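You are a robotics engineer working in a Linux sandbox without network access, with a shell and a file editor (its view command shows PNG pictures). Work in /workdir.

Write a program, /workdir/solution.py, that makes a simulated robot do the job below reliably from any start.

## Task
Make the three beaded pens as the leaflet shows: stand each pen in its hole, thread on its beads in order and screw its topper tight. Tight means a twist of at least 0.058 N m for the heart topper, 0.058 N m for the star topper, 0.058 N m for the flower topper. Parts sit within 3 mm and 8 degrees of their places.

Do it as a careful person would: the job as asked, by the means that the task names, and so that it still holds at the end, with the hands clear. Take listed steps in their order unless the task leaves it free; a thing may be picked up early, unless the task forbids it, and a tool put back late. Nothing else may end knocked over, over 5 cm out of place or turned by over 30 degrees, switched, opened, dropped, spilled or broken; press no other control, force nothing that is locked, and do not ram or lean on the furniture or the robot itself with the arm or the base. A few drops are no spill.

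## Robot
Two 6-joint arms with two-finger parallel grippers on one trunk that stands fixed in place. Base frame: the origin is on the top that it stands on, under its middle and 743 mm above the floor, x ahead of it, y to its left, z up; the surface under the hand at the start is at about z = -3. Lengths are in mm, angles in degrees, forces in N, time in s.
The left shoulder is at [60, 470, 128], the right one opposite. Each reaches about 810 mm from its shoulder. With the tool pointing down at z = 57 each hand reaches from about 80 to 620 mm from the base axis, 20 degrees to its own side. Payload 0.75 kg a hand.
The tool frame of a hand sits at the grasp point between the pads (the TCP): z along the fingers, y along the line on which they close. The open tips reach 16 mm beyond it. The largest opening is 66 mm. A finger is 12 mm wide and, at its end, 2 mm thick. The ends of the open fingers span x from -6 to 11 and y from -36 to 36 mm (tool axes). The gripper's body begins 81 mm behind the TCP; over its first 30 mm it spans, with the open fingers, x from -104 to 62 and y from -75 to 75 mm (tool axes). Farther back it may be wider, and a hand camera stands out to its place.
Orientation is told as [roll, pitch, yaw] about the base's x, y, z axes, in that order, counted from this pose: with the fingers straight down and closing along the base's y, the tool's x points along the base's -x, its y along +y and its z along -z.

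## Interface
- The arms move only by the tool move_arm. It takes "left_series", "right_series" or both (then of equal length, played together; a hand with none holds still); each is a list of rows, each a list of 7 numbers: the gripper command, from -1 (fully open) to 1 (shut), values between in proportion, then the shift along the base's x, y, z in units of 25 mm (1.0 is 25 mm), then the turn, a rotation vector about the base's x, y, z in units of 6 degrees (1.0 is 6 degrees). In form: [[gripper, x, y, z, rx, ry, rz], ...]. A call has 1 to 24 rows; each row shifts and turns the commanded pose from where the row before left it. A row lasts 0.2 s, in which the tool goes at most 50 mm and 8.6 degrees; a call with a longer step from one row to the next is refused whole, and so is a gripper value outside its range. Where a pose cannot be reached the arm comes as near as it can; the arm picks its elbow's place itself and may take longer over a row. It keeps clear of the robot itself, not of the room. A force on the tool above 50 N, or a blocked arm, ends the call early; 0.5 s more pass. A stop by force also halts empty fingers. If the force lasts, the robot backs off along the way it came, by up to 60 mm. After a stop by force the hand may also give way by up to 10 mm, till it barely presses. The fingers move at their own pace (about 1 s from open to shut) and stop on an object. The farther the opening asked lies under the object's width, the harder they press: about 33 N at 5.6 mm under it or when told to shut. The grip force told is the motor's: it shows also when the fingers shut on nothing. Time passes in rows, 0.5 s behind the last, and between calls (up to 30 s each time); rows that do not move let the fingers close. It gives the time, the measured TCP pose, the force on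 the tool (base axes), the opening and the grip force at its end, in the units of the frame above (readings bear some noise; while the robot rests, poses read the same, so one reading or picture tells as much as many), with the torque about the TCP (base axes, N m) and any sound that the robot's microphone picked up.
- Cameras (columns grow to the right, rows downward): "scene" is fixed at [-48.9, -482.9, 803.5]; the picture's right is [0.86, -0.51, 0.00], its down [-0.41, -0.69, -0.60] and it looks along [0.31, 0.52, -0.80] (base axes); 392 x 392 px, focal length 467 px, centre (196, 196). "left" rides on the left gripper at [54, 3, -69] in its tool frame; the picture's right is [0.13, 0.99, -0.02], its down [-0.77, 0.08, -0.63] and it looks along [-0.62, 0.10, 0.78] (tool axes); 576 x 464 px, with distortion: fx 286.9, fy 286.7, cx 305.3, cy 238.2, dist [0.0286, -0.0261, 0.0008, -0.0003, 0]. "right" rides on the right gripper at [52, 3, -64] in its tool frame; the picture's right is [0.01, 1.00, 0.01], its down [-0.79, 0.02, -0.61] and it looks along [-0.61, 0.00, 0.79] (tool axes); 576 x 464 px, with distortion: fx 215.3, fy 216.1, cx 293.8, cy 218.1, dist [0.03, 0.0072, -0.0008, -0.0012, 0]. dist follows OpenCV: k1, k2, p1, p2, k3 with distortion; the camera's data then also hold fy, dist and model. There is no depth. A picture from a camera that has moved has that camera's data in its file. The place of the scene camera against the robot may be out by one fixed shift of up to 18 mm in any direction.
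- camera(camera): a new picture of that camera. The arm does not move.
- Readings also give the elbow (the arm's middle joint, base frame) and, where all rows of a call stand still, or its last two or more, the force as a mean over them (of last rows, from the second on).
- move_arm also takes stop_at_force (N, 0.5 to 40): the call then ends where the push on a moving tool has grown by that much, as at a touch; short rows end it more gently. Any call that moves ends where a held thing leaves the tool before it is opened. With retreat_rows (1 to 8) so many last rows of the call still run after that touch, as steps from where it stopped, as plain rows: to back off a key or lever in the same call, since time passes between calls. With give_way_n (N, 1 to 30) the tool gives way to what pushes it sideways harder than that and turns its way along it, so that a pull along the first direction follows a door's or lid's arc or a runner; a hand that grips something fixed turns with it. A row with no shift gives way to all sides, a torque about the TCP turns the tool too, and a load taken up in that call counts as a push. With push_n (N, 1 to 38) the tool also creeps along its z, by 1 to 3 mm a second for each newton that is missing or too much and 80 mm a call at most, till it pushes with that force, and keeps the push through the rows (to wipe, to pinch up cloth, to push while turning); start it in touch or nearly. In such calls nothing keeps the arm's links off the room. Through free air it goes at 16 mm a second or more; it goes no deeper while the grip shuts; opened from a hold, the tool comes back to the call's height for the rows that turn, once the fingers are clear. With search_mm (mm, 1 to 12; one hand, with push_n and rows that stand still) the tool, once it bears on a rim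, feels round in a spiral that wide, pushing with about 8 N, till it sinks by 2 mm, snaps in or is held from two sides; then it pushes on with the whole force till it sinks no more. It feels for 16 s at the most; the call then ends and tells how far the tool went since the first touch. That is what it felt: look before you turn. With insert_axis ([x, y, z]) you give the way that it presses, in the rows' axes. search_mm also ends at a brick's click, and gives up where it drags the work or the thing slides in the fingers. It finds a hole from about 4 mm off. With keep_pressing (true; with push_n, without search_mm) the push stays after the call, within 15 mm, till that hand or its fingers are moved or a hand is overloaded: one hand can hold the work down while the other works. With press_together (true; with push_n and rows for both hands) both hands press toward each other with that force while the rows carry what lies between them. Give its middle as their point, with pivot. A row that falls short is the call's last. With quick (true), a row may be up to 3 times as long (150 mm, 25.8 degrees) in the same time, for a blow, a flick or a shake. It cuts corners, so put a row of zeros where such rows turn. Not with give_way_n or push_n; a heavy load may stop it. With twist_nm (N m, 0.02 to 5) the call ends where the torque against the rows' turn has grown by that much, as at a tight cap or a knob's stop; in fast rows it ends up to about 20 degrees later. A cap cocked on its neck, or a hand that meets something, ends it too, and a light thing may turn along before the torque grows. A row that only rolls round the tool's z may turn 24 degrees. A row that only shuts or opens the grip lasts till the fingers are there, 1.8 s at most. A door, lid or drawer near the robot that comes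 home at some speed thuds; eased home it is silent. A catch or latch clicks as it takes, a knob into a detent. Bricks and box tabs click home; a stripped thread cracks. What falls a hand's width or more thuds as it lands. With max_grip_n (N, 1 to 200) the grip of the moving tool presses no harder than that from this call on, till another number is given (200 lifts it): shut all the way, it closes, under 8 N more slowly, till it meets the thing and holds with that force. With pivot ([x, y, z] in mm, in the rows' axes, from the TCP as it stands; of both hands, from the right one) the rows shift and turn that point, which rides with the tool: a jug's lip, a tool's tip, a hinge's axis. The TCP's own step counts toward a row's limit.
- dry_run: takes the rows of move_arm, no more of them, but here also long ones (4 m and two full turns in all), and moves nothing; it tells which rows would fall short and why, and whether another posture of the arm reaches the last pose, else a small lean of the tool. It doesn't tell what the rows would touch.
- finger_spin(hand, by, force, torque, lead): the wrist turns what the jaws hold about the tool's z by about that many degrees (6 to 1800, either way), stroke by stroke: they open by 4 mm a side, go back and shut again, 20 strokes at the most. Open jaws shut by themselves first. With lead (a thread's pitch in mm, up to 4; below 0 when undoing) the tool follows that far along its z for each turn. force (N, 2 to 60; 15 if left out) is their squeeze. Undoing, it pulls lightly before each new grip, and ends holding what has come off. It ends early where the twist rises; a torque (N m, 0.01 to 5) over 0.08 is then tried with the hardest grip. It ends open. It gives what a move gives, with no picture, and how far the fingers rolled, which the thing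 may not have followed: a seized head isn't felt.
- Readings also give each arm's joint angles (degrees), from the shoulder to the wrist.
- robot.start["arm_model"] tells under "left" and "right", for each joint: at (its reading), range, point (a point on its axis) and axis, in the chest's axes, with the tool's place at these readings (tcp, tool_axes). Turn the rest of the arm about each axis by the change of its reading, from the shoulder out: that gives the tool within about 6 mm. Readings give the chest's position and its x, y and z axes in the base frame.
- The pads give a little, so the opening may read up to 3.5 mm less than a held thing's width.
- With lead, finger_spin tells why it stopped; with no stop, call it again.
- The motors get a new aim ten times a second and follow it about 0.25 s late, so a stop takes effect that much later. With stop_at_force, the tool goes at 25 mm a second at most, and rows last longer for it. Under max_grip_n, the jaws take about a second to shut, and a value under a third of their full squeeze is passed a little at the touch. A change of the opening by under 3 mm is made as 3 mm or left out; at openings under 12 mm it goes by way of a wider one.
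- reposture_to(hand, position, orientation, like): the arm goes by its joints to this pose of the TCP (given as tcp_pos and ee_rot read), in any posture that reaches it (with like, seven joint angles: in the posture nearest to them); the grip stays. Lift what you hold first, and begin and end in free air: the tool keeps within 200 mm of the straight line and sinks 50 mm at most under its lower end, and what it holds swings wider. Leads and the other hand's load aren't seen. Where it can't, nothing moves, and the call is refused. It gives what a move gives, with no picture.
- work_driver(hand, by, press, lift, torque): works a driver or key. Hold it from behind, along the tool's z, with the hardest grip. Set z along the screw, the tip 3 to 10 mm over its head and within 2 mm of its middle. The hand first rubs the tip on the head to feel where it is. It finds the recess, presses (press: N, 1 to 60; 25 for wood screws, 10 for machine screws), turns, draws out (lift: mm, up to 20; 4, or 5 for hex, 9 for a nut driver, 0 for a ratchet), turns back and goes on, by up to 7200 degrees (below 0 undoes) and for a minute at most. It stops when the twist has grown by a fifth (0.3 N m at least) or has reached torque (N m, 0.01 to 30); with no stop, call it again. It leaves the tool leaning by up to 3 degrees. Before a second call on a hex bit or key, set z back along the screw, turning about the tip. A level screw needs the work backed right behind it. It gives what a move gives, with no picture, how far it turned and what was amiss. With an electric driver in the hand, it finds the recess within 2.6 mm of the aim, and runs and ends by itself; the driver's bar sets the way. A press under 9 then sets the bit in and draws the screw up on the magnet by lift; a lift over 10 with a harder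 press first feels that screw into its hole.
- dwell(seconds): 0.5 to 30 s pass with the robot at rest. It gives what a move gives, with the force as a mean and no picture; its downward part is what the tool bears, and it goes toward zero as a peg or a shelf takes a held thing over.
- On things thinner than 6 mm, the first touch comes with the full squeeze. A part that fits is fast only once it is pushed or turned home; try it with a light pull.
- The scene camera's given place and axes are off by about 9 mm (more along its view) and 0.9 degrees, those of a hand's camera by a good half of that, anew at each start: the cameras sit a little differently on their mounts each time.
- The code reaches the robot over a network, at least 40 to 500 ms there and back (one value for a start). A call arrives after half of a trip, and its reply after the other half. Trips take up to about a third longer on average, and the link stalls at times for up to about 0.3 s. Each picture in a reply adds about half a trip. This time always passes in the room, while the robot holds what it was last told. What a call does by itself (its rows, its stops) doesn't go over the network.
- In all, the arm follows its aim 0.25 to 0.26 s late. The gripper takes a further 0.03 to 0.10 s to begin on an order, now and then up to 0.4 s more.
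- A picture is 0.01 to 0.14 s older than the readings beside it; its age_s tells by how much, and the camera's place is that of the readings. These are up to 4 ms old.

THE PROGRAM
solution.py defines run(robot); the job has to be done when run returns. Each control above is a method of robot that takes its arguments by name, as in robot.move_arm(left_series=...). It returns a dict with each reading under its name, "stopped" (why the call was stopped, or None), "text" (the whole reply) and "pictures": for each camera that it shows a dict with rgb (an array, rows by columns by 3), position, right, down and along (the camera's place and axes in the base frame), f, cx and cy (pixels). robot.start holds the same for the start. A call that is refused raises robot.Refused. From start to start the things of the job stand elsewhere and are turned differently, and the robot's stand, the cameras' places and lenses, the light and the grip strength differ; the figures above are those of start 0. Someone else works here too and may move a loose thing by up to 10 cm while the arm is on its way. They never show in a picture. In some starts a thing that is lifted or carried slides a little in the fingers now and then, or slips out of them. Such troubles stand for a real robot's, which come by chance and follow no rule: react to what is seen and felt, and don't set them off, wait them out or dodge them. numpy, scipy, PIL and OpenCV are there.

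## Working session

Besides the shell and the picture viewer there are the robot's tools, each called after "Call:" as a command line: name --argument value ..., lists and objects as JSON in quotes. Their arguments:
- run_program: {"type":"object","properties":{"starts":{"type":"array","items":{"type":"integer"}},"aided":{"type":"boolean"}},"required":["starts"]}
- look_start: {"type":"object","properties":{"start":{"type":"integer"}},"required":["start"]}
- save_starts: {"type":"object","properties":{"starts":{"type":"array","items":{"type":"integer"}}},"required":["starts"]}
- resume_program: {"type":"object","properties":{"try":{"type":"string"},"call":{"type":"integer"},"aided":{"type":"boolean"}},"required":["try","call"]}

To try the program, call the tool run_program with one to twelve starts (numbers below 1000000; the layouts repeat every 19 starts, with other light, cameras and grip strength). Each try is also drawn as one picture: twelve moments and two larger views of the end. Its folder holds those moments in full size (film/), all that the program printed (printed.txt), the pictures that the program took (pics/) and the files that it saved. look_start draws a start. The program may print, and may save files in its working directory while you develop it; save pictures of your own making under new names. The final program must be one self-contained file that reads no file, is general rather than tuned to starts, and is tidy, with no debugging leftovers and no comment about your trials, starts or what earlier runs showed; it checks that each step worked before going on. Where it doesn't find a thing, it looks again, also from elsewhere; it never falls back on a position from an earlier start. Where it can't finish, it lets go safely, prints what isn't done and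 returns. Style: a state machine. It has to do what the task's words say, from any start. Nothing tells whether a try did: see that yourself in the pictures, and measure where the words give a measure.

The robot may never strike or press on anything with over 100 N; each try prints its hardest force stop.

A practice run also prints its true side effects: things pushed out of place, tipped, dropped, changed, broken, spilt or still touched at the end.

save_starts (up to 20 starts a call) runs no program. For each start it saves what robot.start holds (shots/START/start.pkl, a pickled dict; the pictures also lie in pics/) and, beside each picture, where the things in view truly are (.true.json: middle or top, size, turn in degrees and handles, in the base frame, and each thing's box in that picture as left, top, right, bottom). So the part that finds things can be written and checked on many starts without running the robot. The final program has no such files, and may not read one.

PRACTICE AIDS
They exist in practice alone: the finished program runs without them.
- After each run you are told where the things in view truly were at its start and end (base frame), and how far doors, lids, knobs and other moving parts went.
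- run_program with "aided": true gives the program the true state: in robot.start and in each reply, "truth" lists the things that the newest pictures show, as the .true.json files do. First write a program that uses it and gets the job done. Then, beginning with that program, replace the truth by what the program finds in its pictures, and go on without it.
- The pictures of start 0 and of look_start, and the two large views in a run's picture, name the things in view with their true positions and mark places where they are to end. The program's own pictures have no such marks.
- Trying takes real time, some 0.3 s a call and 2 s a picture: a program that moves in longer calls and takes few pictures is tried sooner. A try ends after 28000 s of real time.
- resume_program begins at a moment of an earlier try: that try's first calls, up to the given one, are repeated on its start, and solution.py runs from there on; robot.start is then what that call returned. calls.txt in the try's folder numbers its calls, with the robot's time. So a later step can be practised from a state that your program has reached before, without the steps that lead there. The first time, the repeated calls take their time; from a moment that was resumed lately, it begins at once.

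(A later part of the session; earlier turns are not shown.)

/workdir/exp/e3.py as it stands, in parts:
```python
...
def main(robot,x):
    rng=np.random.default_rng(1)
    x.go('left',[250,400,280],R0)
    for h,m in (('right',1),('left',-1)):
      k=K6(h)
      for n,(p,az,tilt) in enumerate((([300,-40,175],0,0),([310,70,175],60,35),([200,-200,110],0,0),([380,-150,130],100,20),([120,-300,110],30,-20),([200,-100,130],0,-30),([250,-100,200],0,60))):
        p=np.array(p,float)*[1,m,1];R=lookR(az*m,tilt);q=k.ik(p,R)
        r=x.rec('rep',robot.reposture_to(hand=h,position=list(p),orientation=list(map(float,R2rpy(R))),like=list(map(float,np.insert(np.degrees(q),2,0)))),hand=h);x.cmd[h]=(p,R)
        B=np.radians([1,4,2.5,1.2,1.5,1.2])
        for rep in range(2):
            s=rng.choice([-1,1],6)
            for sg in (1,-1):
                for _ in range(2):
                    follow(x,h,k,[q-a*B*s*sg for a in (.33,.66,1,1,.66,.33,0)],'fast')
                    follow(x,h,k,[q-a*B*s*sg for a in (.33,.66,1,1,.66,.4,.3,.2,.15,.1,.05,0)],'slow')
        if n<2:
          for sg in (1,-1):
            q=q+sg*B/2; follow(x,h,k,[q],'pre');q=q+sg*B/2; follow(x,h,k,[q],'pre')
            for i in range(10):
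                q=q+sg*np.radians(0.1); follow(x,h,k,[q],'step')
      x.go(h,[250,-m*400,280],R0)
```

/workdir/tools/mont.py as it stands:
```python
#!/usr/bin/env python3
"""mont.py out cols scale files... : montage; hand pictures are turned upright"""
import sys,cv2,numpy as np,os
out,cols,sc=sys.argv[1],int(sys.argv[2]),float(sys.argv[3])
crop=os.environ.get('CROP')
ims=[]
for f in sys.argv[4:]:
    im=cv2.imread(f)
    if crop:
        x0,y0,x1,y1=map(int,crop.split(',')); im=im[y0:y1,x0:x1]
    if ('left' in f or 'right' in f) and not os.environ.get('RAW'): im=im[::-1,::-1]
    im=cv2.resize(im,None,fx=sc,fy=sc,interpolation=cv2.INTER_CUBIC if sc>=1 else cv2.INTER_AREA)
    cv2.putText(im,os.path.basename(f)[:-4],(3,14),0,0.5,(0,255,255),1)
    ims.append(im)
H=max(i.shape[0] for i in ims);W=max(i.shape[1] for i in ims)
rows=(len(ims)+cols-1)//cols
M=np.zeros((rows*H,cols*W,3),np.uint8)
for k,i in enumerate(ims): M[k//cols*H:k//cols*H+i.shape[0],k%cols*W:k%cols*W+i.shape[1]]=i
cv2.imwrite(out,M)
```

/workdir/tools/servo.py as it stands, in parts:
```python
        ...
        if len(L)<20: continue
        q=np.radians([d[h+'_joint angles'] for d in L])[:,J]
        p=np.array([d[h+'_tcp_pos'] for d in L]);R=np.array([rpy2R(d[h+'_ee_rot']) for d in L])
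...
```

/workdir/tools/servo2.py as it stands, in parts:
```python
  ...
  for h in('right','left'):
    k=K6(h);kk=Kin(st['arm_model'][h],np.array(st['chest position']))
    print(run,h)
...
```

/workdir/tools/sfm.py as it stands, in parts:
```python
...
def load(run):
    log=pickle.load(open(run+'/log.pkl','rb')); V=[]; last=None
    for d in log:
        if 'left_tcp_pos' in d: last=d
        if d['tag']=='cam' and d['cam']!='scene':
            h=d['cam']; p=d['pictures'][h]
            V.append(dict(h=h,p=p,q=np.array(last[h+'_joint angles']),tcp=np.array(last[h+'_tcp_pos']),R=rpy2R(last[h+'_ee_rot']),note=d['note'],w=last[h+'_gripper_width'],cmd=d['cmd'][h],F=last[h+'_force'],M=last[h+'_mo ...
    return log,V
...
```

```bash
cd /workdir && mkdir -p src
cat > src/00_head.py <<'EOF'
"""Makes the three beaded pens that the leaflet shows.

The arms first calibrate themselves from their own pictures. After that every part is
found, taken, checked in the fingers, fitted and checked again by a state machine (Job).
Lengths are in mm, angles in radians unless a name says otherwise, poses are 4x4 matrices.
"""
import itertools

import cv2
import numpy as np
from scipy import ndimage, sparse
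from scipy.optimize import least_squares, linear_sum_assignment
from scipy.sparse.csgraph import connected_components
from scipy.spatial.transform import Rotation

DEG = np.pi / 180
EX, EY, EZ = np.eye(3)
SIDES = ("left", "right")


class Setback(Exception):
    """A step did not work out; the state machine decides what to do next."""


# --------------------------------------------------------------------------- geometry

def norm(v):
    return np.linalg.norm(v, axis=-1)


def unit(v):
    v = np.asarray(v, float)
    return v / np.maximum(norm(v), 1e-12)[..., None]


def dot(a, b):
    return np.sum(np.multiply(a, b), axis=-1)


def angle_between(a, b):
    return np.arccos(np.clip(dot(unit(a), unit(b)), -1, 1))


def across(v, axis):
    """The part of v at right angles to the unit vector axis."""
    return v - dot(v, axis)[..., None] * axis


def turn(vector):
    return Rotation.from_rotvec(vector).as_matrix()


def turn_vector(matrix):
    return Rotation.from_matrix(matrix).as_rotvec()


def swing(a, b):
    """The smallest rotation that takes direction a to direction b."""
    axis = np.cross(a, b)
    if norm(axis) < 1e-9:
        axis = np.cross(a, [0.6, 0.8, 0.1])
    return turn(unit(axis) * angle_between(a, b))


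def about(axis, angle):
    """Rotations about coordinate axis 0, 1 or 2, for one angle or an array of them."""
    angle = np.asarray(angle, float)
    m = np.zeros(angle.shape + (3, 3))
    i, j = (axis + 1) % 3, (axis + 2) % 3
    m[..., axis, axis] = 1
    m[..., i, i] = m[..., j, j] = np.cos(angle)
    m[..., j, i] = np.sin(angle)
    m[..., i, j] = -np.sin(angle)
    return m


def skew(v):
    return np.cross(np.eye(3), np.asarray(v)[..., None, :])


def transposed(m):
    return np.swapaxes(m, -1, -2)


def pose(rotation=np.eye(3), place=np.zeros(3)):
    rotation, place = np.asarray(rotation, float), np.asarray(place, float)
    t = np.zeros(np.broadcast_shapes(rotation.shape[:-2], place.shape[:-1]) + (4, 4))
    t[..., :3, :3], t[..., :3, 3], t[..., 3, 3] = rotation, place, 1
    return t


def inverse(t):
    back = transposed(t[..., :3, :3])
    return pose(back, -(back @ t[..., :3, 3:])[..., 0])


def shifted(t, by):
    return pose(t[..., :3, :3], t[..., :3, 3] + by)


def apply(t, points):
    """Points moved by one pose."""
    return np.asarray(points, float) @ t[:3, :3].T + t[:3, 3]


def ring(count):
    angles = np.arange(count) * 2 * np.pi / count
    return np.stack([np.cos(angles), np.sin(angles), 0 * angles], -1)


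EOF
cat > src/10_arm.py <<'EOF'
# --------------------------------------------------------------------------- arms

TOOL_DOWN = np.diag([-1.0, 1.0, -1.0])
WRIST_TO_TOOL = np.array([[0, 0, 1], [0, 1, 0], [-1, 0, 0.0]])
MOVING_JOINTS = [0, 1, 3, 4, 5, 6]
FULL_OPENING = 66.0


def tool_axes(heading, pitch, lean=0.0):
    """Fingers down, then pitched ahead, leaned to the left and turned to a heading."""
    return about(2, heading) @ about(0, lean) @ about(1, -np.asarray(pitch)) @ TOOL_DOWN


class Linkage:
    """Geometry of one arm, with its elbow up and its wrist bent downward."""

    def __init__(self, model, chest):
        at = np.radians(model["at"])[MOVING_JOINTS]
        points = np.array(model["point"])[MOVING_JOINTS]
        mirror = np.sign(model["axis"][0][2])
        self.signs = np.array([mirror, 1, 1, mirror, 1, mirror])
        self.shoulder = points[1] + chest
        upper = points[2] - points[1]
        self.crank = np.arctan2(norm(upper[:2]), upper[2]) - at[1]
        self.upper, self.fore = norm(upper), norm(points[4] - points[2])
        self.hand = norm(model["tcp"] - points[4])
        self.low, self.high = np.radians(model["range"])[MOVING_JOINTS].T
        self.low[2] = self.crank
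        self.low[4] = 8 * DEG

    def chain(self, q):
        """Elbow, wrist and tool pose for joint angles q."""
        q = np.moveaxis(q * self.signs, -1, 0)
        waist = about(2, q[0])
        elbow = self.shoulder + (waist @ about(1, q[1] + self.crank))[..., 2] * self.upper
        forearm = waist @ about(1, q[1] + q[2] - np.pi / 2)
        wrist = elbow + forearm[..., 0] * self.fore
        axes = forearm @ about(0, q[3]) @ about(1, q[4]) @ about(0, q[5]) @ WRIST_TO_TOOL
        return elbow, wrist, pose(axes, wrist + axes[..., 2] * self.hand)

    def forward(self, q):
        return self.chain(q)[2]

    def solve(self, t):
        """Joint angles for tool poses; NaN beyond the arm's reach."""
        w = t[..., :3, 3] - t[..., :3, 2] * self.hand - self.shoulder
        waist, span = np.arctan2(w[..., 1], w[..., 0]), norm(w)
        a, b = self.upper, self.fore
        with np.errstate(invalid="ignore"):
            lift = np.arccos((a * a + span * span - b * b) / (2 * a * span))
            elbow = np.arccos((span * span - a * a - b * b) / (2 * a * b)) + self.crank
        shoulder = np.arctan2(norm(w[..., :2]), w[..., 2]) - lift - self.crank
        forearm = about(2, waist) @ about(1, shoulder + elbow - np.pi / 2)
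        m = transposed(forearm) @ t[..., :3, :3] @ WRIST_TO_TOOL.T
        return self.signs * np.stack([waist, shoulder, elbow, np.arctan2(m[..., 1, 0], -m[..., 2, 0]),
                                      np.arccos(np.clip(m[..., 0, 0], -1, 1)),
                                      np.arctan2(m[..., 0, 1], m[..., 0, 2])], -1)

    def softness(self, q):
        """How far each joint sags under the arm's weight, and how far friction holds it back."""
        elbow, wrist, tool = self.chain(q)
        out = unit(np.append((wrist - self.shoulder)[:2], 0))
        hand = wrist + 100 * tool[:3, 2] - 10 * tool[:3, 0]
        load = 9.81e-3 * (0.85 * elbow + 0.55 * wrist + 0.62 * hand - 2.02 * self.shoulder) @ out
        step = np.eye(6)[3:5] * 1e-3
        rise = (self.forward(q + step) - tool)[:, 2] @ [-10, 0, -100, 1] / 1e-3
        wrist_load = -9.81e-3 * 0.63 * rise
        sag = [0, 0.17 * load + 0.15, 0.39, 0.6 * wrist_load[0], 0.25 * wrist_load[1], 0]
        drag = [0.15, 0.52 + 0.085 * abs(load), 0.46, 0.15, 0.2, 0.18]
        return np.radians(sag), np.radians(drag)


class Arm:
    """One arm, moved in true poses: joint offsets, sag and friction are made up for."""

    def __init__(self, robot, side):
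        self.robot, self.side = robot, side
        self.outward = 1 if side == "left" else -1
        self.links = Linkage(robot.start["arm_model"][side], np.array(robot.start["chest position"]))
        self.offsets = np.zeros(6)
        self.mount = np.eye(4)
        self.reading = robot.start
        self.aim = self.read_pose()
        self.aim_known = False
        self.heading = np.zeros(6)
        self.grip = -1.0
        self.lens = robot.start["pictures"][side]
        self.bracket = inverse(self.aim) @ camera_pose(self.lens)

    def read(self, name):
        return np.array(self.reading[f"{self.side}_{name}"], float)

    def read_pose(self):
        axes = Rotation.from_euler("xyz", self.read("ee_rot"), degrees=True).as_matrix()
        return pose(axes @ TOOL_DOWN, self.read("tcp_pos"))

    def read_joints(self):
        return np.radians(self.read("joint angles"))[MOVING_JOINTS]

    def correction(self, read_joints, offsets):
        """The motion that takes a pose as read to where the hand truly is."""
        return self.links.forward(read_joints + offsets) @ inverse(self.links.forward(read_joints))

    @property
    def tool(self):
        return self.correction(self.read_joints(), self.offsets) @ self.read_pose()

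    @property
    def joints(self):
        return self.read_joints() + self.offsets

    @property
    def opening(self):
        return float(self.read("gripper_width"))

    @property
    def eye(self):
        """The camera's pose in the tool frame."""
        return self.bracket @ self.mount

    def solve(self, tool, margin=4 * DEG):
        """True joint angles for true tool poses; NaN where a joint would near its stop."""
        q = self.links.solve(tool)
        read = q - self.offsets
        inside = np.all((read > self.links.low + margin) & (read < self.links.high - margin), -1)
        return np.where(inside[..., None], q, np.nan)

    def look(self):
        return View(self.robot.camera(camera=self.side)["pictures"][self.side], self)

    def set_aim(self, q):
        """Goes to q by an absolute order, after which the commanded pose is known."""
        order = q - self.offsets - self.links.softness(q)[0]
        aim = self.links.forward(order)
        angles = Rotation.from_matrix(aim[:3, :3] @ TOOL_DOWN).as_euler("xyz", degrees=True)
        self.reading = self.robot.reposture_to(
            hand=self.side, position=aim[:3, 3].tolist(), orientation=angles.tolist(),
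            like=np.insert(np.degrees(order), 2, 0).tolist())
        self.aim, self.aim_known, self.heading = aim, not self.reading["stopped"], np.zeros(6)

    def send(self, aims, **options):
        """Plays commanded poses, one a row. Returns why the robot stopped, or None."""
        rows, last = [], self.aim
        for aim in aims:
            shift = aim[:3, 3] - last[:3, 3]
            twist = np.degrees(turn_vector(aim[:3, :3] @ last[:3, :3].T))
            parts = int(max(norm(shift) / 49, norm(twist) / 8.4)) + 1
            rows += [[self.grip, *(shift / 25 / parts).tolist(), *(twist / 6 / parts).tolist()]] * parts
            last = aim
        calls = -(-len(rows) // 24)
        size = -(-len(rows) // calls)
        for first in range(0, len(rows), size):
            self.reading = self.robot.move_arm(**{f"{self.side}_series": rows[first:first + size]}, **options)
            if self.reading["stopped"]:
                self.aim, self.aim_known = self.read_pose(), False
                return self.reading["stopped"]
        self.aim = last
        return None

    def follow(self, path, **options):
        """Goes along true joint angles, one a row, each joint led by its friction."""
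        aims = []
        for before, q in zip(path, path[1:]):
            self.heading = np.clip(self.heading + (q - before) / (0.08 * DEG), -1, 1)
            sag, drag = self.links.softness(q)
            aims.append(self.links.forward(q - self.offsets - sag + drag * self.heading))
        return self.send(aims, **options)

    def paced(self, corners, speed):
        """Rows along a joint path that start and end softly; speed is in mm a row."""
        corners = np.asarray(corners)
        fine = np.concatenate([np.linspace(a, b, 12, endpoint=False) for a, b in zip(corners, corners[1:])]
                              + [corners[-1:]])
        tools = self.links.forward(fine)
        steps = np.maximum.reduce([
            norm(np.diff(tools[:, :3, 3], axis=0)),
            norm(turn_vector(tools[1:, :3, :3] @ transposed(tools[:-1, :3, :3]))) * 5.5 / DEG,
            np.abs(np.diff(fine, axis=0)).max(1) * 4 / DEG])
        along = np.append(0, np.cumsum(steps + 1e-9))
        marks, step = [0.0], 0.0
        while marks[-1] < along[-1]:
            left = along[-1] - marks[-1]
            step = min(speed, step + 14, max(0.55 * left, 0.6))
            marks.append(along[-1] if left < step + 0.2 else marks[-1] + step)
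        return np.stack([np.interp(marks, along, joint) for joint in fine.T], -1)

    def move(self, corners, speed=38, **options):
        return self.follow(self.paced([self.joints, *corners], speed), **options)

    def open(self, width=FULL_OPENING, rows=1, **options):
        self.grip = float(np.clip(1 - 2 * width / FULL_OPENING, -1, 1))
        return self.send([self.aim] * rows, **options)


EOF
cat > src/20_camera.py <<'EOF'
# --------------------------------------------------------------------------- cameras

def camera_pose(picture):
    axes = np.array([picture["right"], picture["down"], picture["along"]], float).T
    return pose(Rotation.from_matrix(axes).as_matrix(), picture["position"])


class View:
    """A hand camera's picture with the true pose of the camera and of the tool."""

    def __init__(self, picture, arm):
        self.arm, self.opening = arm, arm.opening
        self.rgb = np.ascontiguousarray(picture["rgb"], np.uint8)
        self.focal = np.array([picture["f"], picture.get("fy", picture["f"])])
        self.centre = np.array([picture["cx"], picture["cy"]]) - 0.5
        self.distortion = np.array(picture.get("dist", np.zeros(5)), float)
        self.read_joints, self.read_pose = arm.read_joints(), camera_pose(picture)
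        self.locate()

    def locate(self):
        arm = self.arm
        self.pose = arm.correction(self.read_joints, arm.offsets) @ self.read_pose @ arm.mount
        self.tool = self.pose @ inverse(arm.eye)
        self.place = self.pose[:3, 3]

    def distort(self, flat):
        k1, k2, p1, p2, k3 = self.distortion
        x, y = flat[..., 0], flat[..., 1]
        r = np.minimum(x * x + y * y, 4.0)
        bend = np.stack([2 * p1 * x * y + p2 * (r + 2 * x * x), p1 * (r + 2 * y * y) + 2 * p2 * x * y], -1)
        return flat * (1 + r * (k1 + r * (k2 + r * k3)))[..., None] + bend * (r < 4)[..., None]

    def flatten(self, pixels):
        """Pixels as points of the undistorted plane at unit distance."""
        seen = (np.asarray(pixels, float) - self.centre) / self.focal
        flat = seen
        for _ in range(12):
            flat = flat + 0.8 * (seen - self.distort(flat))
        return flat

    def project(self, points):
        local = (np.asarray(points, float) - self.place) @ self.pose[:3, :3]
        flat = local[..., :2] / np.maximum(local[..., 2:], 1e-3)
        return np.clip(self.distort(np.clip(flat, -20, 20)) * self.focal + self.centre, -1e4, 1e4)

    def rays(self, pixels):
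        flat = self.flatten(pixels)
        return unit(np.concatenate([flat, np.ones_like(flat[..., :1])], -1)) @ self.pose[:3, :3].T

    def on_plane(self, pixels, point, normal=EZ):
        rays = self.rays(pixels)
        return self.place + rays * ((point - self.place) @ normal / (rays @ normal))[..., None]


def meet(origins, rays, groups=None, weights=1.0):
    """The point nearest to a bundle of rays, or one such point for each group of them."""
    index = np.zeros(len(rays), int) if groups is None else groups
    pull = (np.eye(3) - rays[:, :, None] * rays[:, None, :]) * np.reshape(weights, (-1, 1, 1))
    a, b = np.zeros((index.max() + 1, 3, 3)), np.zeros((index.max() + 1, 3))
    np.add.at(a, index, pull + 1e-8 * np.eye(3))
    np.add.at(b, index, (pull @ origins[..., None])[..., 0] + 1e-8 * (origins + 300 * rays))
    points = np.linalg.solve(a + 1e-12 * np.eye(3), b[..., None])[..., 0]
    return points[0] if groups is None else points


class Calibration:
    """Bundle adjustment of both arms' joint offsets and camera mounts on natural features."""

    PRIOR = np.tile(np.r_[np.radians([1.5, 0.7, 0.7, 3, 2, 4]), 5, 5, 5, np.radians([0.5, 0.5, 0.5])], 2)
    READING = np.r_[0.12, 0.12, 0.12, np.radians([0.05, 0.05, 0.05])]
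    PIXEL = 0.5

    def __init__(self, arms):
        self.arms, self.views, self.spots, self.looks, self.links = arms, [], [], [], []
        self.values = np.zeros(24)
        self.points = np.zeros((0, 3))
        self.spread = np.diag(self.PRIOR ** 2)
        self.sift = cv2.SIFT_create(1500, contrastThreshold=0.02, enable_precise_upscale=True)

    def add(self, view):
        grey = cv2.cvtColor(view.rgb, cv2.COLOR_RGB2GRAY)
        grey = cv2.convertScaleAbs(grey, alpha=230 / max(np.percentile(grey, 98), 60))
        keys, looks = self.sift.detectAndCompute(grey, view.clear_of_fingers(9).astype(np.uint8))
        if len(keys) < 20:
            return
        spots = view.flatten([key.pt for key in keys])
        looks = np.sqrt(looks / looks.sum(1, keepdims=True))
        starts = np.cumsum([0] + [len(s) for s in self.spots])
        for other, known, known_looks, start in zip(self.views, self.spots, self.looks, starts):
            if view.pose[:3, 2] @ other.pose[:3, 2] > 0.3:
                mine, theirs = self.match(spots, looks, known, known_looks,
                                          other.pose[:3, :3].T @ view.pose[:3, :3])
                self.links.append(np.c_[starts[-1] + mine, start + theirs])
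        self.views.append(view)
        self.spots.append(spots)
        self.looks.append(looks)

    @staticmethod
    def match(spots, looks, known, known_looks, expected_turn):
        likeness = looks @ known_looks.T
        rows, best = np.arange(len(looks)), likeness.argmax(1)
        mutual, first = likeness.argmax(0)[best] == rows, likeness[rows, best]
        likeness[rows, best] = 0
        good = rows[mutual & (1 - first < 0.6 * (1 - likeness.max(1)))]
        if len(good) >= 15:
            essential, agree = cv2.findEssentialMat(spots[good], known[best[good]], np.eye(3),
                                                    cv2.USAC_MAGSAC, 0.999, 0.004)
            if essential is not None and agree.sum() >= 12:
                turns = np.array(cv2.decomposeEssentialMat(essential[:3])[:2])
                if norm(turn_vector(turns @ expected_turn.T)).min() < 14 * DEG:
                    good = good[agree.ravel() > 0]
                    return good, best[good]
        return rows[:0], rows[:0]

    def predicted(self, values):
        poses = np.zeros((len(self.views), 4, 4))
        for arm, own in zip(self.arms, values.reshape(2, 12)):
            which = [i for i, view in enumerate(self.views) if view.arm is arm]
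            joints = np.array([self.views[i].read_joints for i in which])
            read = np.array([self.views[i].read_pose for i in which])
            poses[which] = arm.correction(joints, own[:6]) @ read @ pose(turn(own[9:]), own[6:9])
        return poses

    @staticmethod
    def difference(a, b):
        return np.c_[a[:, :3, 3] - b[:, :3, 3], turn_vector(a[:, :3, :3] @ transposed(b[:, :3, :3]))].ravel()

    def step(self, poses, points, seen_in, seen_point, spots, softness):
        """One Gauss-Newton step; returns new poses and points and the pixel errors before it."""
        n, m = len(poses), len(points)
        focal = np.array([view.focal[0] for view in self.views])[seen_in]
        back = transposed(poses[seen_in, :3, :3])
        away = points[seen_point] - poses[seen_in, :3, 3]
        local = (back @ away[..., None])[..., 0]
        depth = np.maximum(local[:, 2:], 5)
        miss = (local[:, :2] / depth - spots) * focal[:, None]
        weight = (local[:, 2] > 5) / np.hypot(1, norm(miss) / softness) / self.PIXEL
        by_point = np.concatenate([np.eye(2) / depth[..., None], (-local[:, :2] / depth ** 2)[..., None]], 2)
        by_point = by_point @ back * (focal * weight)[:, None, None]
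        by_pose = np.concatenate([-by_point, by_point @ skew(away)], 2)
        weighted = (miss * weight[:, None])[..., None]

        def gathered(blocks, index, count):
            total = np.zeros((count,) + blocks.shape[1:])
            np.add.at(total, index, blocks)
            return total

        def spread_out(blocks):
            rows, columns = np.broadcast_arrays(6 * seen_in[:, None, None] + np.arange(6)[:, None],
                                                3 * seen_point[:, None, None] + np.arange(3))
            return sparse.csr_matrix((blocks.ravel(), (rows.ravel(), columns.ravel())), (6 * n, 3 * m))

        stiffness = gathered(transposed(by_point) @ by_point, seen_point, m)
        give = np.linalg.inv(stiffness * (1 + 1e-6 * np.eye(3)) + 1e-7 * np.eye(3))
        point_pull = gathered(transposed(by_point) @ weighted, seen_point, m).ravel()
        coupling = transposed(by_pose) @ by_point
        joined, eased = spread_out(coupling), spread_out(coupling @ give[seen_point])
        model = self.predicted(self.values)
        slopes = np.stack([self.difference(self.predicted(self.values + e), model)
                           for e in np.eye(24) * 1e-5], 1) / 1e-5
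        noise = np.tile(self.READING, n)
        gap = self.difference(poses, model) / noise
        trust = np.repeat(1 / np.hypot(1, norm(gap.reshape(n, 6)) / 6), 6)
        tie = np.c_[np.eye(6 * n), -slopes] * (trust / noise)[:, None]
        system, pull = tie.T @ tie, tie.T @ (gap * trust)
        system[:-24, :-24] += (sparse.block_diag(gathered(transposed(by_pose) @ by_pose, seen_in, n))
                               - eased @ joined.T).toarray()
        pull[:-24] += gathered(transposed(by_pose) @ weighted, seen_in, n).ravel() - eased @ point_pull
        system[-24:, -24:] += np.diag(self.PRIOR ** -2)
        pull[-24:] += self.values / self.PRIOR ** 2
        spread = np.linalg.inv(system)
        change = -spread @ pull
        self.values, self.spread = self.values + change[-24:], spread[-24:, -24:]
        moves = change[:-24].reshape(n, 6)
        points = points - (give @ (point_pull + joined.T @ change[:-24]).reshape(m, 3, 1))[..., 0]
        return pose(turn(moves[:, 3:]) @ poses[:, :3, :3], poses[:, :3, 3] + moves[:, :3]), points, norm(miss)

    def solve(self):
        """Fits the offsets and hands them to the arms and their views."""
        spots, links = np.concatenate(self.spots), np.concatenate(self.links)
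        graph = sparse.coo_matrix((np.ones(len(links)), links.T), (len(spots), len(spots)))
        track = connected_components(graph, directed=False)[1]
        seen_in = np.repeat(np.arange(len(self.views)), [len(s) for s in self.spots])
        keep = np.bincount(track)[track] >= 2
        poses = self.predicted(self.values)
        for softness, limit in ((20, 1e9), (8, 1e9), (3, 12), (1.5, 4), (0.8, 1.5), (0.5, 1.0)):
            spots, seen_in, track = spots[keep], seen_in[keep], np.unique(track[keep], return_inverse=True)[1]
            rays = (poses[seen_in, :3, :3] @ unit(np.c_[spots, np.ones(len(spots))])[..., None])[..., 0]
            points = meet(poses[seen_in, :3, 3], rays, track)
            for _ in range(4):
                poses, points, errors = self.step(poses, points, seen_in, track, spots, softness)
            keep = errors < limit
        self.points = points[np.bincount(track[keep], minlength=len(points)) >= 3]
        self.errors, self.poses = errors, poses
        for arm, own in zip(self.arms, self.values.reshape(2, 12)):
            arm.offsets, arm.mount = own[:6].copy(), pose(turn(own[9:]), own[6:9])
        for view in self.views:
            view.locate()


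EOF
cat > tools/dev.py <<'EOF'
"""offline helpers: loads src/*.py into this namespace"""
import glob,pickle,sys,time,os,json
for _f in sorted(glob.glob('/workdir/src/*.py')): exec(compile(open(_f).read(),_f,'exec'))
np.set_printoptions(suppress=True,linewidth=200,precision=2)
class FakeRobot:
    def __init__(s,start): s.start=start
def old_views(run):
    log=pickle.load(open(run+'/log.pkl','rb')); r=FakeRobot(log[0]); arms={h:Arm(r,h) for h in SIDES}; V=[]
    for d in log:
        if 'left_tcp_pos' in d:
            for a in arms.values(): a.reading=d
        if d['tag']=='cam' and d['cam']!='scene':
            v=View(d['pictures'][d['cam']],arms[d['cam']]); v.note=d['note']; V.append(v)
    return log,arms,V
EOF
cat > /tmp/a.py <<'EOF'
exec(open('/workdir/tools/dev.py').read())
def cof(s,m):
    g=cv2.cvtColor(s.rgb,cv2.COLOR_RGB2GRAY)
    dark=cv2.morphologyEx((cv2.blur(g,(3,3))<60).astype(np.uint8),cv2.MORPH_OPEN,np.ones((15,15),np.uint8))
    return 1-cv2.dilate(dark,np.ones((15,15),np.uint8))
View.clear_of_fingers=cof
run=sys.argv[1]
res=[]
for sub in range(3):
    log,arms,V=old_views(run); V=[v for v in V if v.note=='cal'][sub::3]
    t=time.time();c=Calibration(list(arms.values()))
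    for v in V: c.add(v)
    t1=time.time();c.solve()
    print(len(V),len(c.errors),np.median(c.errors).round(2),'t',round(t1-t),round(time.time()-t1),'gap',(c.difference(c.poses,c.predicted(c.values)).reshape(-1,6).std(0)*[1,1,1,57,57,57]))
    for a in arms.values():
        q=a.links.solve(pose(tool_axes(0,0),[310,0,150]))
        print('  ',a.side,np.degrees(a.offsets),a.eye[:3,3],'tcp',a.links.forward(q+a.offsets)[:3,3],(a.links.upper,a.links.fore,a.links.hand,a.links.crank/DEG) if 0 else '')
    print('  sd',np.sqrt(np.diag(c.spread))[:12]*np.r_[[57]*6,1,1,1,57,57,57])
EOF
python3 /tmp/a.py runs/005_start0; python3 /tmp/a.py runs/005_start3
```

```text
27 4694 0.17 t 8 1 gap [0.02 0.03 0.03 0.03 0.03 0.02]
   left [ 0.98  0.27 -0.58 -2.48 -0.43 -1.31] [ 53.05   1.9  -66.49] tcp [311.14  -3.28 150.74] 
   right [ 0.57  0.18 -0.22 -1.41 -0.92 -0.13] [ 47.76   1.2  -63.06] tcp [311.49   3.69 149.52] 
  sd [0.04 0.06 0.07 0.03 0.05 0.49 0.5  0.27 0.32 0.04 0.31 0.38]
27 5817 0.17 t 8 1 gap [0.03 0.03 0.04 0.03 0.04 0.02]
   left [ 0.9   0.2  -0.51 -2.46 -0.51 -1.27] [ 52.88   1.36 -65.9 ] tcp [311.72  -3.02 151.02] 
   right [ 0.48  0.32 -0.37 -1.43 -0.9  -0.16] [ 48.22   1.79 -62.53] tcp [312.48   3.69 149.05] 
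  sd [0.04 0.05 0.06 0.02 0.04 0.49 0.48 0.25 0.29 0.03 0.31 0.38]
26 5278 0.18 t 7 1 gap [0.03 0.05 0.04 0.03 0.03 0.03]
   left [ 0.86  0.18 -0.58 -2.48 -0.45 -1.36] [ 52.88   1.39 -66.43] tcp [312.12  -2.79 151.52] 
   right [ 0.55  0.13 -0.17 -1.42 -1.01 -0.07] [ 47.87   1.44 -62.94] tcp [311.77   3.75 149.81] 
  sd [0.05 0.06 0.07 0.03 0.05 0.49 0.5  0.29 0.34 0.04 0.31 0.38]
27 6508 0.18 t 11 1 gap [0.03 0.04 0.04 0.03 0.03 0.01]
   left [-1.29 -0.35 -0.4   2.72  0.69 -5.3 ] [ 46.69   5.12 -58.55] tcp [311.66   2.33 155.54] 
   right [-0.11 -0.58 -0.1   0.88 -1.08  2.25] [ 52.26   5.72 -65.94] tcp [310.     4.3  155.95] 
  sd [0.03 0.05 0.06 0.03 0.04 0.49 0.42 0.19 0.26 0.05 0.25 0.42]
27 7759 0.19 t 10 1 gap [1.82 0.07 7.61 0.31 1.15 0.14]
   left [-1.21 -0.24 -0.48  2.7   0.7  -5.23] [ 46.46   5.04 -57.91] tcp [311.14   1.76 154.9 ] 
   right [-0.08 -0.7   0.14  0.92 -1.22  2.33] [ 51.43   5.12 -65.89] tcp [309.53   4.21 155.88] 
  sd [0.04 0.04 0.05 0.02 0.04 0.49 0.42 0.2  0.25 0.05 0.25 0.42]
26 6728 0.19 t 8 1 gap [0.04 0.04 0.03 0.03 0.02 0.02]
   left [-1.28 -0.11 -0.52  2.74  0.67 -5.15] [ 46.36   4.91 -58.58] tcp [311.72   1.73 153.98] 
   right [-0.18 -0.46 -0.13  0.87 -1.11  2.29] [ 52.25   5.79 -65.38] tcp [310.7    4.25 155.05] 
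  sd [0.04 0.05 0.06 0.03 0.04 0.49 0.44 0.25 0.29 0.06 0.25 0.42]
```

```bash
cd /workdir && python3 - <<'EOF'
s=open('src/20_camera.py').read()
s=s.replace("""        trust = np.repeat(1 / np.hypot(1, norm(gap.reshape(n, 6)) / 6), 6)
        tie = np.c_[np.eye(6 * n), -slopes] * (trust / noise)[:, None]
        system, pull = tie.T @ tie, tie.T @ (gap * trust)
""","""        tie = np.c_[np.eye(6 * n), -slopes] / noise[:, None]
        system, pull = tie.T @ tie, tie.T @ gap
""")
open('src/20_camera.py','w').write(s)
EOF
cat > exp/proxy.py <<'EOF'

import pickle,time,os,sys
np.set_printoptions(suppress=True,linewidth=200,precision=2)
class Proxy:
    def __init__(s,r): s.r=r; s.start=r.start; s.Refused=r.Refused; s.log=[('start',{},s.slim(r.start),'')]; s.note=''; s.truth={}; s.take(r.start)
    def slim(s,rep): return {k:v for k,v in rep.items() if k not in('left','right','scene')}
    def take(s,rep):
        if rep.get('truth'): s.truth=rep['truth']
    def __getattr__(s,n):
        def f(**kw):
            rep=getattr(s.r,n)(**kw); s.log.append((n,kw,s.slim(rep),s.note)); s.take(rep); return rep
        return f
    def save(s): pickle.dump(s.log,open('log.pkl','wb'))
EOF
cat >> tools/dev.py <<'EOF'
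def views_of(run,cal=None):
    """all hand views of a logged run, calibrated with the run's cal.pkl"""
    log=pickle.load(open(run+'/log.pkl','rb'))
    cal=cal or run+'/cal.pkl'
    c=pickle.load(open(cal,'rb')) if os.path.exists(cal) else None
    r=FakeRobot(c['start'] if c else log[0][2]); arms={h:Arm(r,h) for h in SIDES}; V=[]
    if c:
        for h in SIDES: arms[h].offsets,arms[h].mount=c[h]
    for n,kw,d,note in log:
        if 'left_tcp_pos' in d:
            for a in arms.values(): a.reading=d
        if n=='camera' and kw['camera']!='scene':
            v=View(d['pictures'][kw['camera']],arms[kw['camera']]); v.note=note; v.truth=d.get('truth'); V.append(v)
    return log,arms,V
def sheet(ims,cols,name='/workdir/tmp/m.png',scale=1):
    ims=[cv2.resize(i if i.ndim==3 else np.dstack([i]*3),None,fx=scale,fy=scale,interpolation=cv2.INTER_CUBIC if scale>=1 else cv2.INTER_AREA) for i in ims]
    H=max(i.shape[0] for i in ims);W=max(i.shape[1] for i in ims)
    M=np.zeros((-(-len(ims)//cols)*H,cols*W,3),np.uint8)
    for k,i in enumerate(ims): M[k//cols*H:k//cols*H+i.shape[0],k%cols*W:k%cols*W+i.shape[1]]=i
    cv2.imwrite(name,M[:,:,::-1])
def ortho(v,origin,ex,ey,w,h,res):
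    """picture resampled on a plane; origin at the middle, ex to the right, ey down"""
    a,b=np.meshgrid((np.arange(int(w/res))+.5)*res-w/2,(np.arange(int(h/res))+.5)*res-h/2)
    px=v.project(np.asarray(origin)+a[...,None]*np.asarray(ex)+b[...,None]*np.asarray(ey)).astype(np.float32)
    return cv2.remap(v.rgb,px[...,0],px[...,1],cv2.INTER_CUBIC)
def grid(im,w,h,res,step,x0=0,y0=0,sx=1,sy=1):
    im=im.copy();o=im.copy()
    for t in np.arange(-(w/2//step)*step,w/2,step):
        u=int((t+w/2)/res);cv2.line(o,(u,0),(u,im.shape[0]),(0,255,255),1);cv2.putText(im,'%g'%(x0+sx*t),(u+1,10),0,0.33,(255,255,0))
    for t in np.arange(-(h/2//step)*step,h/2,step):
        u=int((t+h/2)/res);cv2.line(o,(0,u),(im.shape[1],u),(0,255,255),1);cv2.putText(im,'%g'%(y0+sy*t),(0,u-1),0,0.33,(255,255,0))
    return cv2.addWeighted(im,.78,o,.22,0)
EOF
cat > exp/survey.py <<'EOF'
def cof(s,m):
    g=cv2.cvtColor(s.rgb,cv2.COLOR_RGB2GRAY)
    dark=cv2.morphologyEx((cv2.blur(g,(3,3))<60).astype(np.uint8),cv2.MORPH_OPEN,np.ones((15,15),np.uint8))
    return 1-cv2.dilate(dark,np.ones((15,15),np.uint8))
if not hasattr(View,'clear_of_fingers'): View.clear_of_fingers=cof
SURVEY=[(250,350,250,0,-10,0),(390,330,280,0,-12,0),(400,170,285,0,-15,15),(370,30,265,0,-12,30),(290,40,200,0,15,20),(290,70,200,20,50,0),(260,150,200,40,20,0),
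 (200,60,210,0,-15,10),(170,200,210,-10,-15,0),(250,200,130,50,0,0),(310,200,150,90,10,0),(300,100,150,70,35,0),(290,100,150,-25,10,15),(280,250,170,30,30,-20)]
def spot(a,x,y,z,hd,pt,ln): return a.solve(pose(tool_axes(-a.outward*hd*DEG,pt*DEG,-a.outward*ln*DEG),[x,a.outward*y,z]))
def home(a): return spot(a,250,380,280,0,0,0)
def setup(robot):
    arms={h:Arm(robot,h) for h in SIDES}
    for a in arms.values(): a.set_aim(home(a))
    c=Calibration(list(arms.values())); robot.note='survey'
    for a in arms.values():
        for s in SURVEY:
            st=a.move([spot(a,*s)])
            if st: print('stop',s,st)
            c.add(a.look())
        a.move([home(a)])
    c.solve(); robot.note=''
    pickle.dump({'start':robot.slim(robot.start),**{h:(a.offsets,a.mount) for h,a in arms.items()}},open('cal.pkl','wb'))
    print('cal',len(c.errors),np.median(c.errors).round(2),np.sqrt(np.diag(c.spread))[:12]*np.r_[[57]*6,1,1,1,57,57,57],len(robot.log))
    return arms
def run(robot):
    robot=Proxy(robot)
    try: main(robot)
    finally: robot.save()
def thing(robot,name,near=None):
    T=[t for t in robot.truth if t['name']==name]
    return T[0] if near is None else min(T,key=lambda t:norm(np.array(t['centre'])-near))
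def eye_pose(a,target,dist,heading,pitch,lean=0,off=15):
    """tool pose whose camera sees target dist away, off degrees from the tool's z"""
    R=tool_axes(heading*DEG,pitch*DEG,lean*DEG); d=R@[-np.sin(off*DEG),0,np.cos(off*DEG)]
    return pose(R,np.asarray(target)-d*dist-R@a.eye[:3,3])
def goto(a,T,up=0,**kw):
    q=a.solve(T)
    if np.isnan(q).any(): print('unreachable',T[:3,3]); return False
    via=[a.solve(shifted(a.tool,[0,0,up])),a.solve(shifted(T,[0,0,up]))] if up else []
    st=a.move([v for v in via if not np.isnan(v).any()]+[q],**kw)
    if st: print('stop',st)
    return True
EOF
cat > exp/e4.py <<'EOF'
def main(robot):
    truth=robot.truth
    arms=setup(robot);L,R=arms['left'],arms['right'];robot.truth=truth
    P={t['name']:np.array(t['centre']) for t in truth}
    def shot(a,T,note,up=40):
        robot.note=note
        if goto(a,T,up): a.look(); err.append(a.tool[:3,3]-T[:3,3])
    err=[]
    # gripper seen by the other hand
    goto(L,eye_pose(L,[280,-40,170],230,-90,55,0,35))
    for w in (66,20):
        R.open(w)
        for hd in (0,45,90,180):
            goto(R,pose(tool_axes(hd*DEG,0),[280,-90,130])); robot.note=('grip',R.tool,R.opening); L.look()
    goto(L,eye_pose(L,[280,-90,110],125,-90,55,0,33))
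    for hd in (180,90,45,0):
        goto(R,pose(tool_axes(hd*DEG,0),[280,-90,130])); robot.note=('tip',R.tool,R.opening); L.look()
    L.move([home(L)]);R.open()
    for n in('heart topper','flower topper','teal bead'):
        shot(R,eye_pose(R,P[n],115,0,-18),n);shot(R,eye_pose(R,P[n],125,60,30,0,22),n)
    shot(R,eye_pose(R,P['pen stand']+[0,-65,22],120,0,-15),'hole',60)
    shot(R,eye_pose(R,P['pen stand']+[0,-20,22],130,0,-15,15),'hole')
    shot(R,eye_pose(R,[570,-20,60],150,20,35,0,20),'leaf')
    R.move([home(R)])
    n='star topper';shot(L,eye_pose(L,P[n],115,0,-18),n);shot(L,eye_pose(L,P[n],125,-60,30,0,22),n)
    for d in(-40,40):
        n='pink pen';shot(L,eye_pose(L,P[n]+[d,0,0],120,-90,-18),n);shot(L,eye_pose(L,P[n]+[d,0,0],135,-90,30,0,22),n)
    for y in(150,60):
        for z in(60,180):shot(L,eye_pose(L,[580+z*.3,y,z],170,-10,45,0,22),'leaf')
    L.move([home(L)])
    print(np.array(err).T)
EOF
cat src/*.py exp/proxy.py exp/survey.py exp/e4.py > solution.py; python3 - <<'EOF'
exec(open('/workdir/tools/dev.py').read());exec(open('/workdir/exp/survey.py').read())
r=FakeRobot(pickle.load(open('/workdir/shots/0/start.pkl','rb')))
a=Arm(r,'left');print(a.links.upper,a.links.fore,a.links.hand,a.links.crank/DEG,a.links.shoulder,a.tool[:3,3],a.links.forward(a.joints)[:3,3])
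for s in SURVEY: q=spot(a,*s);print(np.degrees(q),np.degrees(a.links.softness(q)[0]))
EOF
```

```text
305.92430436302374 299.95059593206344 199.72693859367092 11.215841815325238 [ 60.  470.  128.1] [344.3  83.7 236.7] [344.59  83.99 236.94]
[ 28.11 -19.64 106.59   4.79 101.85  28.73] [ 0.    0.58  0.39 -0.01 -0.01  0.  ]
[ 20.65   8.45  70.16   4.55 112.57  21.98] [ 0.    1.06  0.39 -0.01 -0.02  0.  ]
[ 32.56  24.98  46.28  22.22 112.27  38.44] [ 0.    1.31  0.39 -0.11  0.01  0.  ]
[44.24 29.65 45.92 29.71 91.43 45.23] [ 0.    1.42  0.39 -0.16  0.04  0.  ]
[63.9   9.31 87.07 -5.81 59.41 68.45] [0.   1.14 0.39 0.07 0.07 0.  ]
[ 76.07   2.82 105.95 -53.46  52.29  83.23] [0.   1.   0.39 0.24 0.02 0.  ]
[ 61.86  -8.09 106.89  -8.23  62.78  24.44] [0.   0.83 0.39 0.06 0.06 0.  ]
[63.02 12.42 79.18 17.9  86.64 60.92] [ 0.    1.16  0.39 -0.08  0.01  0.  ]
[ 58.35  -9.66 105.59  13.92  89.72  67.59] [ 0.    0.75  0.39 -0.06 -0.01  0.  ]
[ 54.87  -2.27 111.86  -0.    70.41   4.87] [0.   0.87 0.39 0.   0.02 0.  ]
[ 43.27  -0.88 106.81   7.87  67.36 -49.34] [ 0.    0.92  0.39 -0.07  0.03  0.  ]
[ 52.57  -1.12 113.8   17.51  34.83 -28.94] [ 0.    0.94  0.39 -0.07  0.09  0.  ]
[ 62.39   6.45  98.94 -10.81  59.63  92.96] [0.   1.05 0.39 0.09 0.04 0.  ]
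[ 64.84 -18.47 127.75 -37.52  60.24  45.55] [0.   0.61 0.39 0.2  0.02 0.  ]
```

Call:
run_program --starts '[0]' --aided true

```text
start 0: the program ran to its end; ended at 262 s after 131 calls; force stops 0; side effects: none; picture: runs/009_start0/film.png
truly, at the start (base frame, mm): pink pen middle [311.0, 182.0, 25.0], turned -92.0 degrees; white bead middle [230.0, -261.0, 20.0], turned -2.0 degrees; red bead middle [354.0, -315.0, 20.0], turned 25.0 degrees; pink bead middle [169.0, -64.0, 7.0], turned -93.0 degrees; purple pen middle [309.0, 126.0, 25.0], turned -92.0 degrees; blue bead middle [153.0, -289.0, 7.0], turned -149.0 degrees; white bead middle [441.0, 24.0, 20.0], turned 5.0 degrees; purple bead middle [198.0, -118.0, 7.0], turned 102.0 degrees; teal pen middle [313.0, 238.0, 25.0], turned -92.0 degrees; yellow bead middle [401.0, -120.0, 20.0], turned 160.0 degrees; teal bead middle [275.0, -204.0, 20.0], turned -23.0 degrees; white bead middle [272.0, -64.0, 20.0], turned -142.0 degrees; heart topper middle [165.0, -197.0, 4.0], turned 141.0 degrees; star topper middle [161.0, 51.0, 4.0], turned -112.0 degrees; flower topper middle [144.0, -48.0, 4.0], turned 99.0 degrees; pen stand middle [331.0, -37.0, 32.0], turned -92.0 degrees
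truly, at the end (base frame, mm): pink pen middle [311.0, 182.0, 25.0], turned -92.0 degrees; white bead middle [230.0, -261.0, 20.0], turned -2.0 degrees; red bead middle [354.0, -315.0, 20.0], turned 25.0 degrees; pink bead middle [169.0, -64.0, 7.0], turned -93.0 degrees; purple pen middle [309.0, 126.0, 25.0], turned -92.0 degrees; blue bead middle [153.0, -289.0, 7.0], turned -149.0 degrees; white bead middle [441.0, 24.0, 20.0], turned 5.0 degrees; purple bead middle [198.0, -118.0, 7.0], turned 102.0 degrees; teal pen middle [313.0, 238.0, 25.0], turned -92.0 degrees; yellow bead middle [401.0, -120.0, 20.0], turned 160.0 degrees; teal bead middle [275.0, -204.0, 20.0], turned -23.0 degrees; white bead middle [272.0, -64.0, 20.0], turned -142.0 degrees; heart topper middle [165.0, -197.0, 4.0], turned 141.0 degrees; star topper middle [161.0, 51.0, 4.0], turned -112.0 degrees; flower topper middle [144.0, -48.0, 4.0], turned 99.0 degrees; leaflet middle [607.0, 52.0, 129.0], turned -91.0 degrees
cal 4342 0.17 [0.04 0.07 0.08 0.03 0.05 0.49 0.49 0.25 0.24 0.04 0.31 0.38] 61
stop stopped in row 7 (right hand): the arm was blocked (hand on the other arm); the commanded pose is now the measured one
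stop stopped in row 7 (right hand): the arm was blocked (hand on the other arm); the commanded pose is now the measured one
[[ 1.97  1.22  1.97  1.7   2.23  1.4   1.83  3.19  2.29 35.12 34.24 34.92 35.2  34.6  35.08 35.17 33.79 35.52 39.29]
 [ 0.75  1.43  0.4   0.75  1.44  1.92  1.53  1.06  1.2  13.6  13.69 12.85 13.5  12.75 13.67 13.57 15.61 10.86 16.1 ]
 [ 9.37  9.1   9.92  9.46  9.05  8.97  8.78  9.52  8.01  3.11  5.47  5.62  5.33  5.23  4.99 20.64 16.36  9.08  7.91]]
```

```bash
cd /workdir && cat > /tmp/a.py <<'EOF'
exec(open('/workdir/tools/dev.py').read())
log,arms,V=views_of('runs/009_start0')
W=[v for v in V if v.note!='survey']
sheet([v.rgb[::-1,::-1] for v in W[:12]],4,scale=0.7)
sheet([v.rgb[::-1,::-1][200:,100:480] for v in W[12:] if v.note!='leaf'],4,'tmp/m2.png',scale=1.2)
EOF
python3 /tmp/a.py
```

```text
(no output)
```

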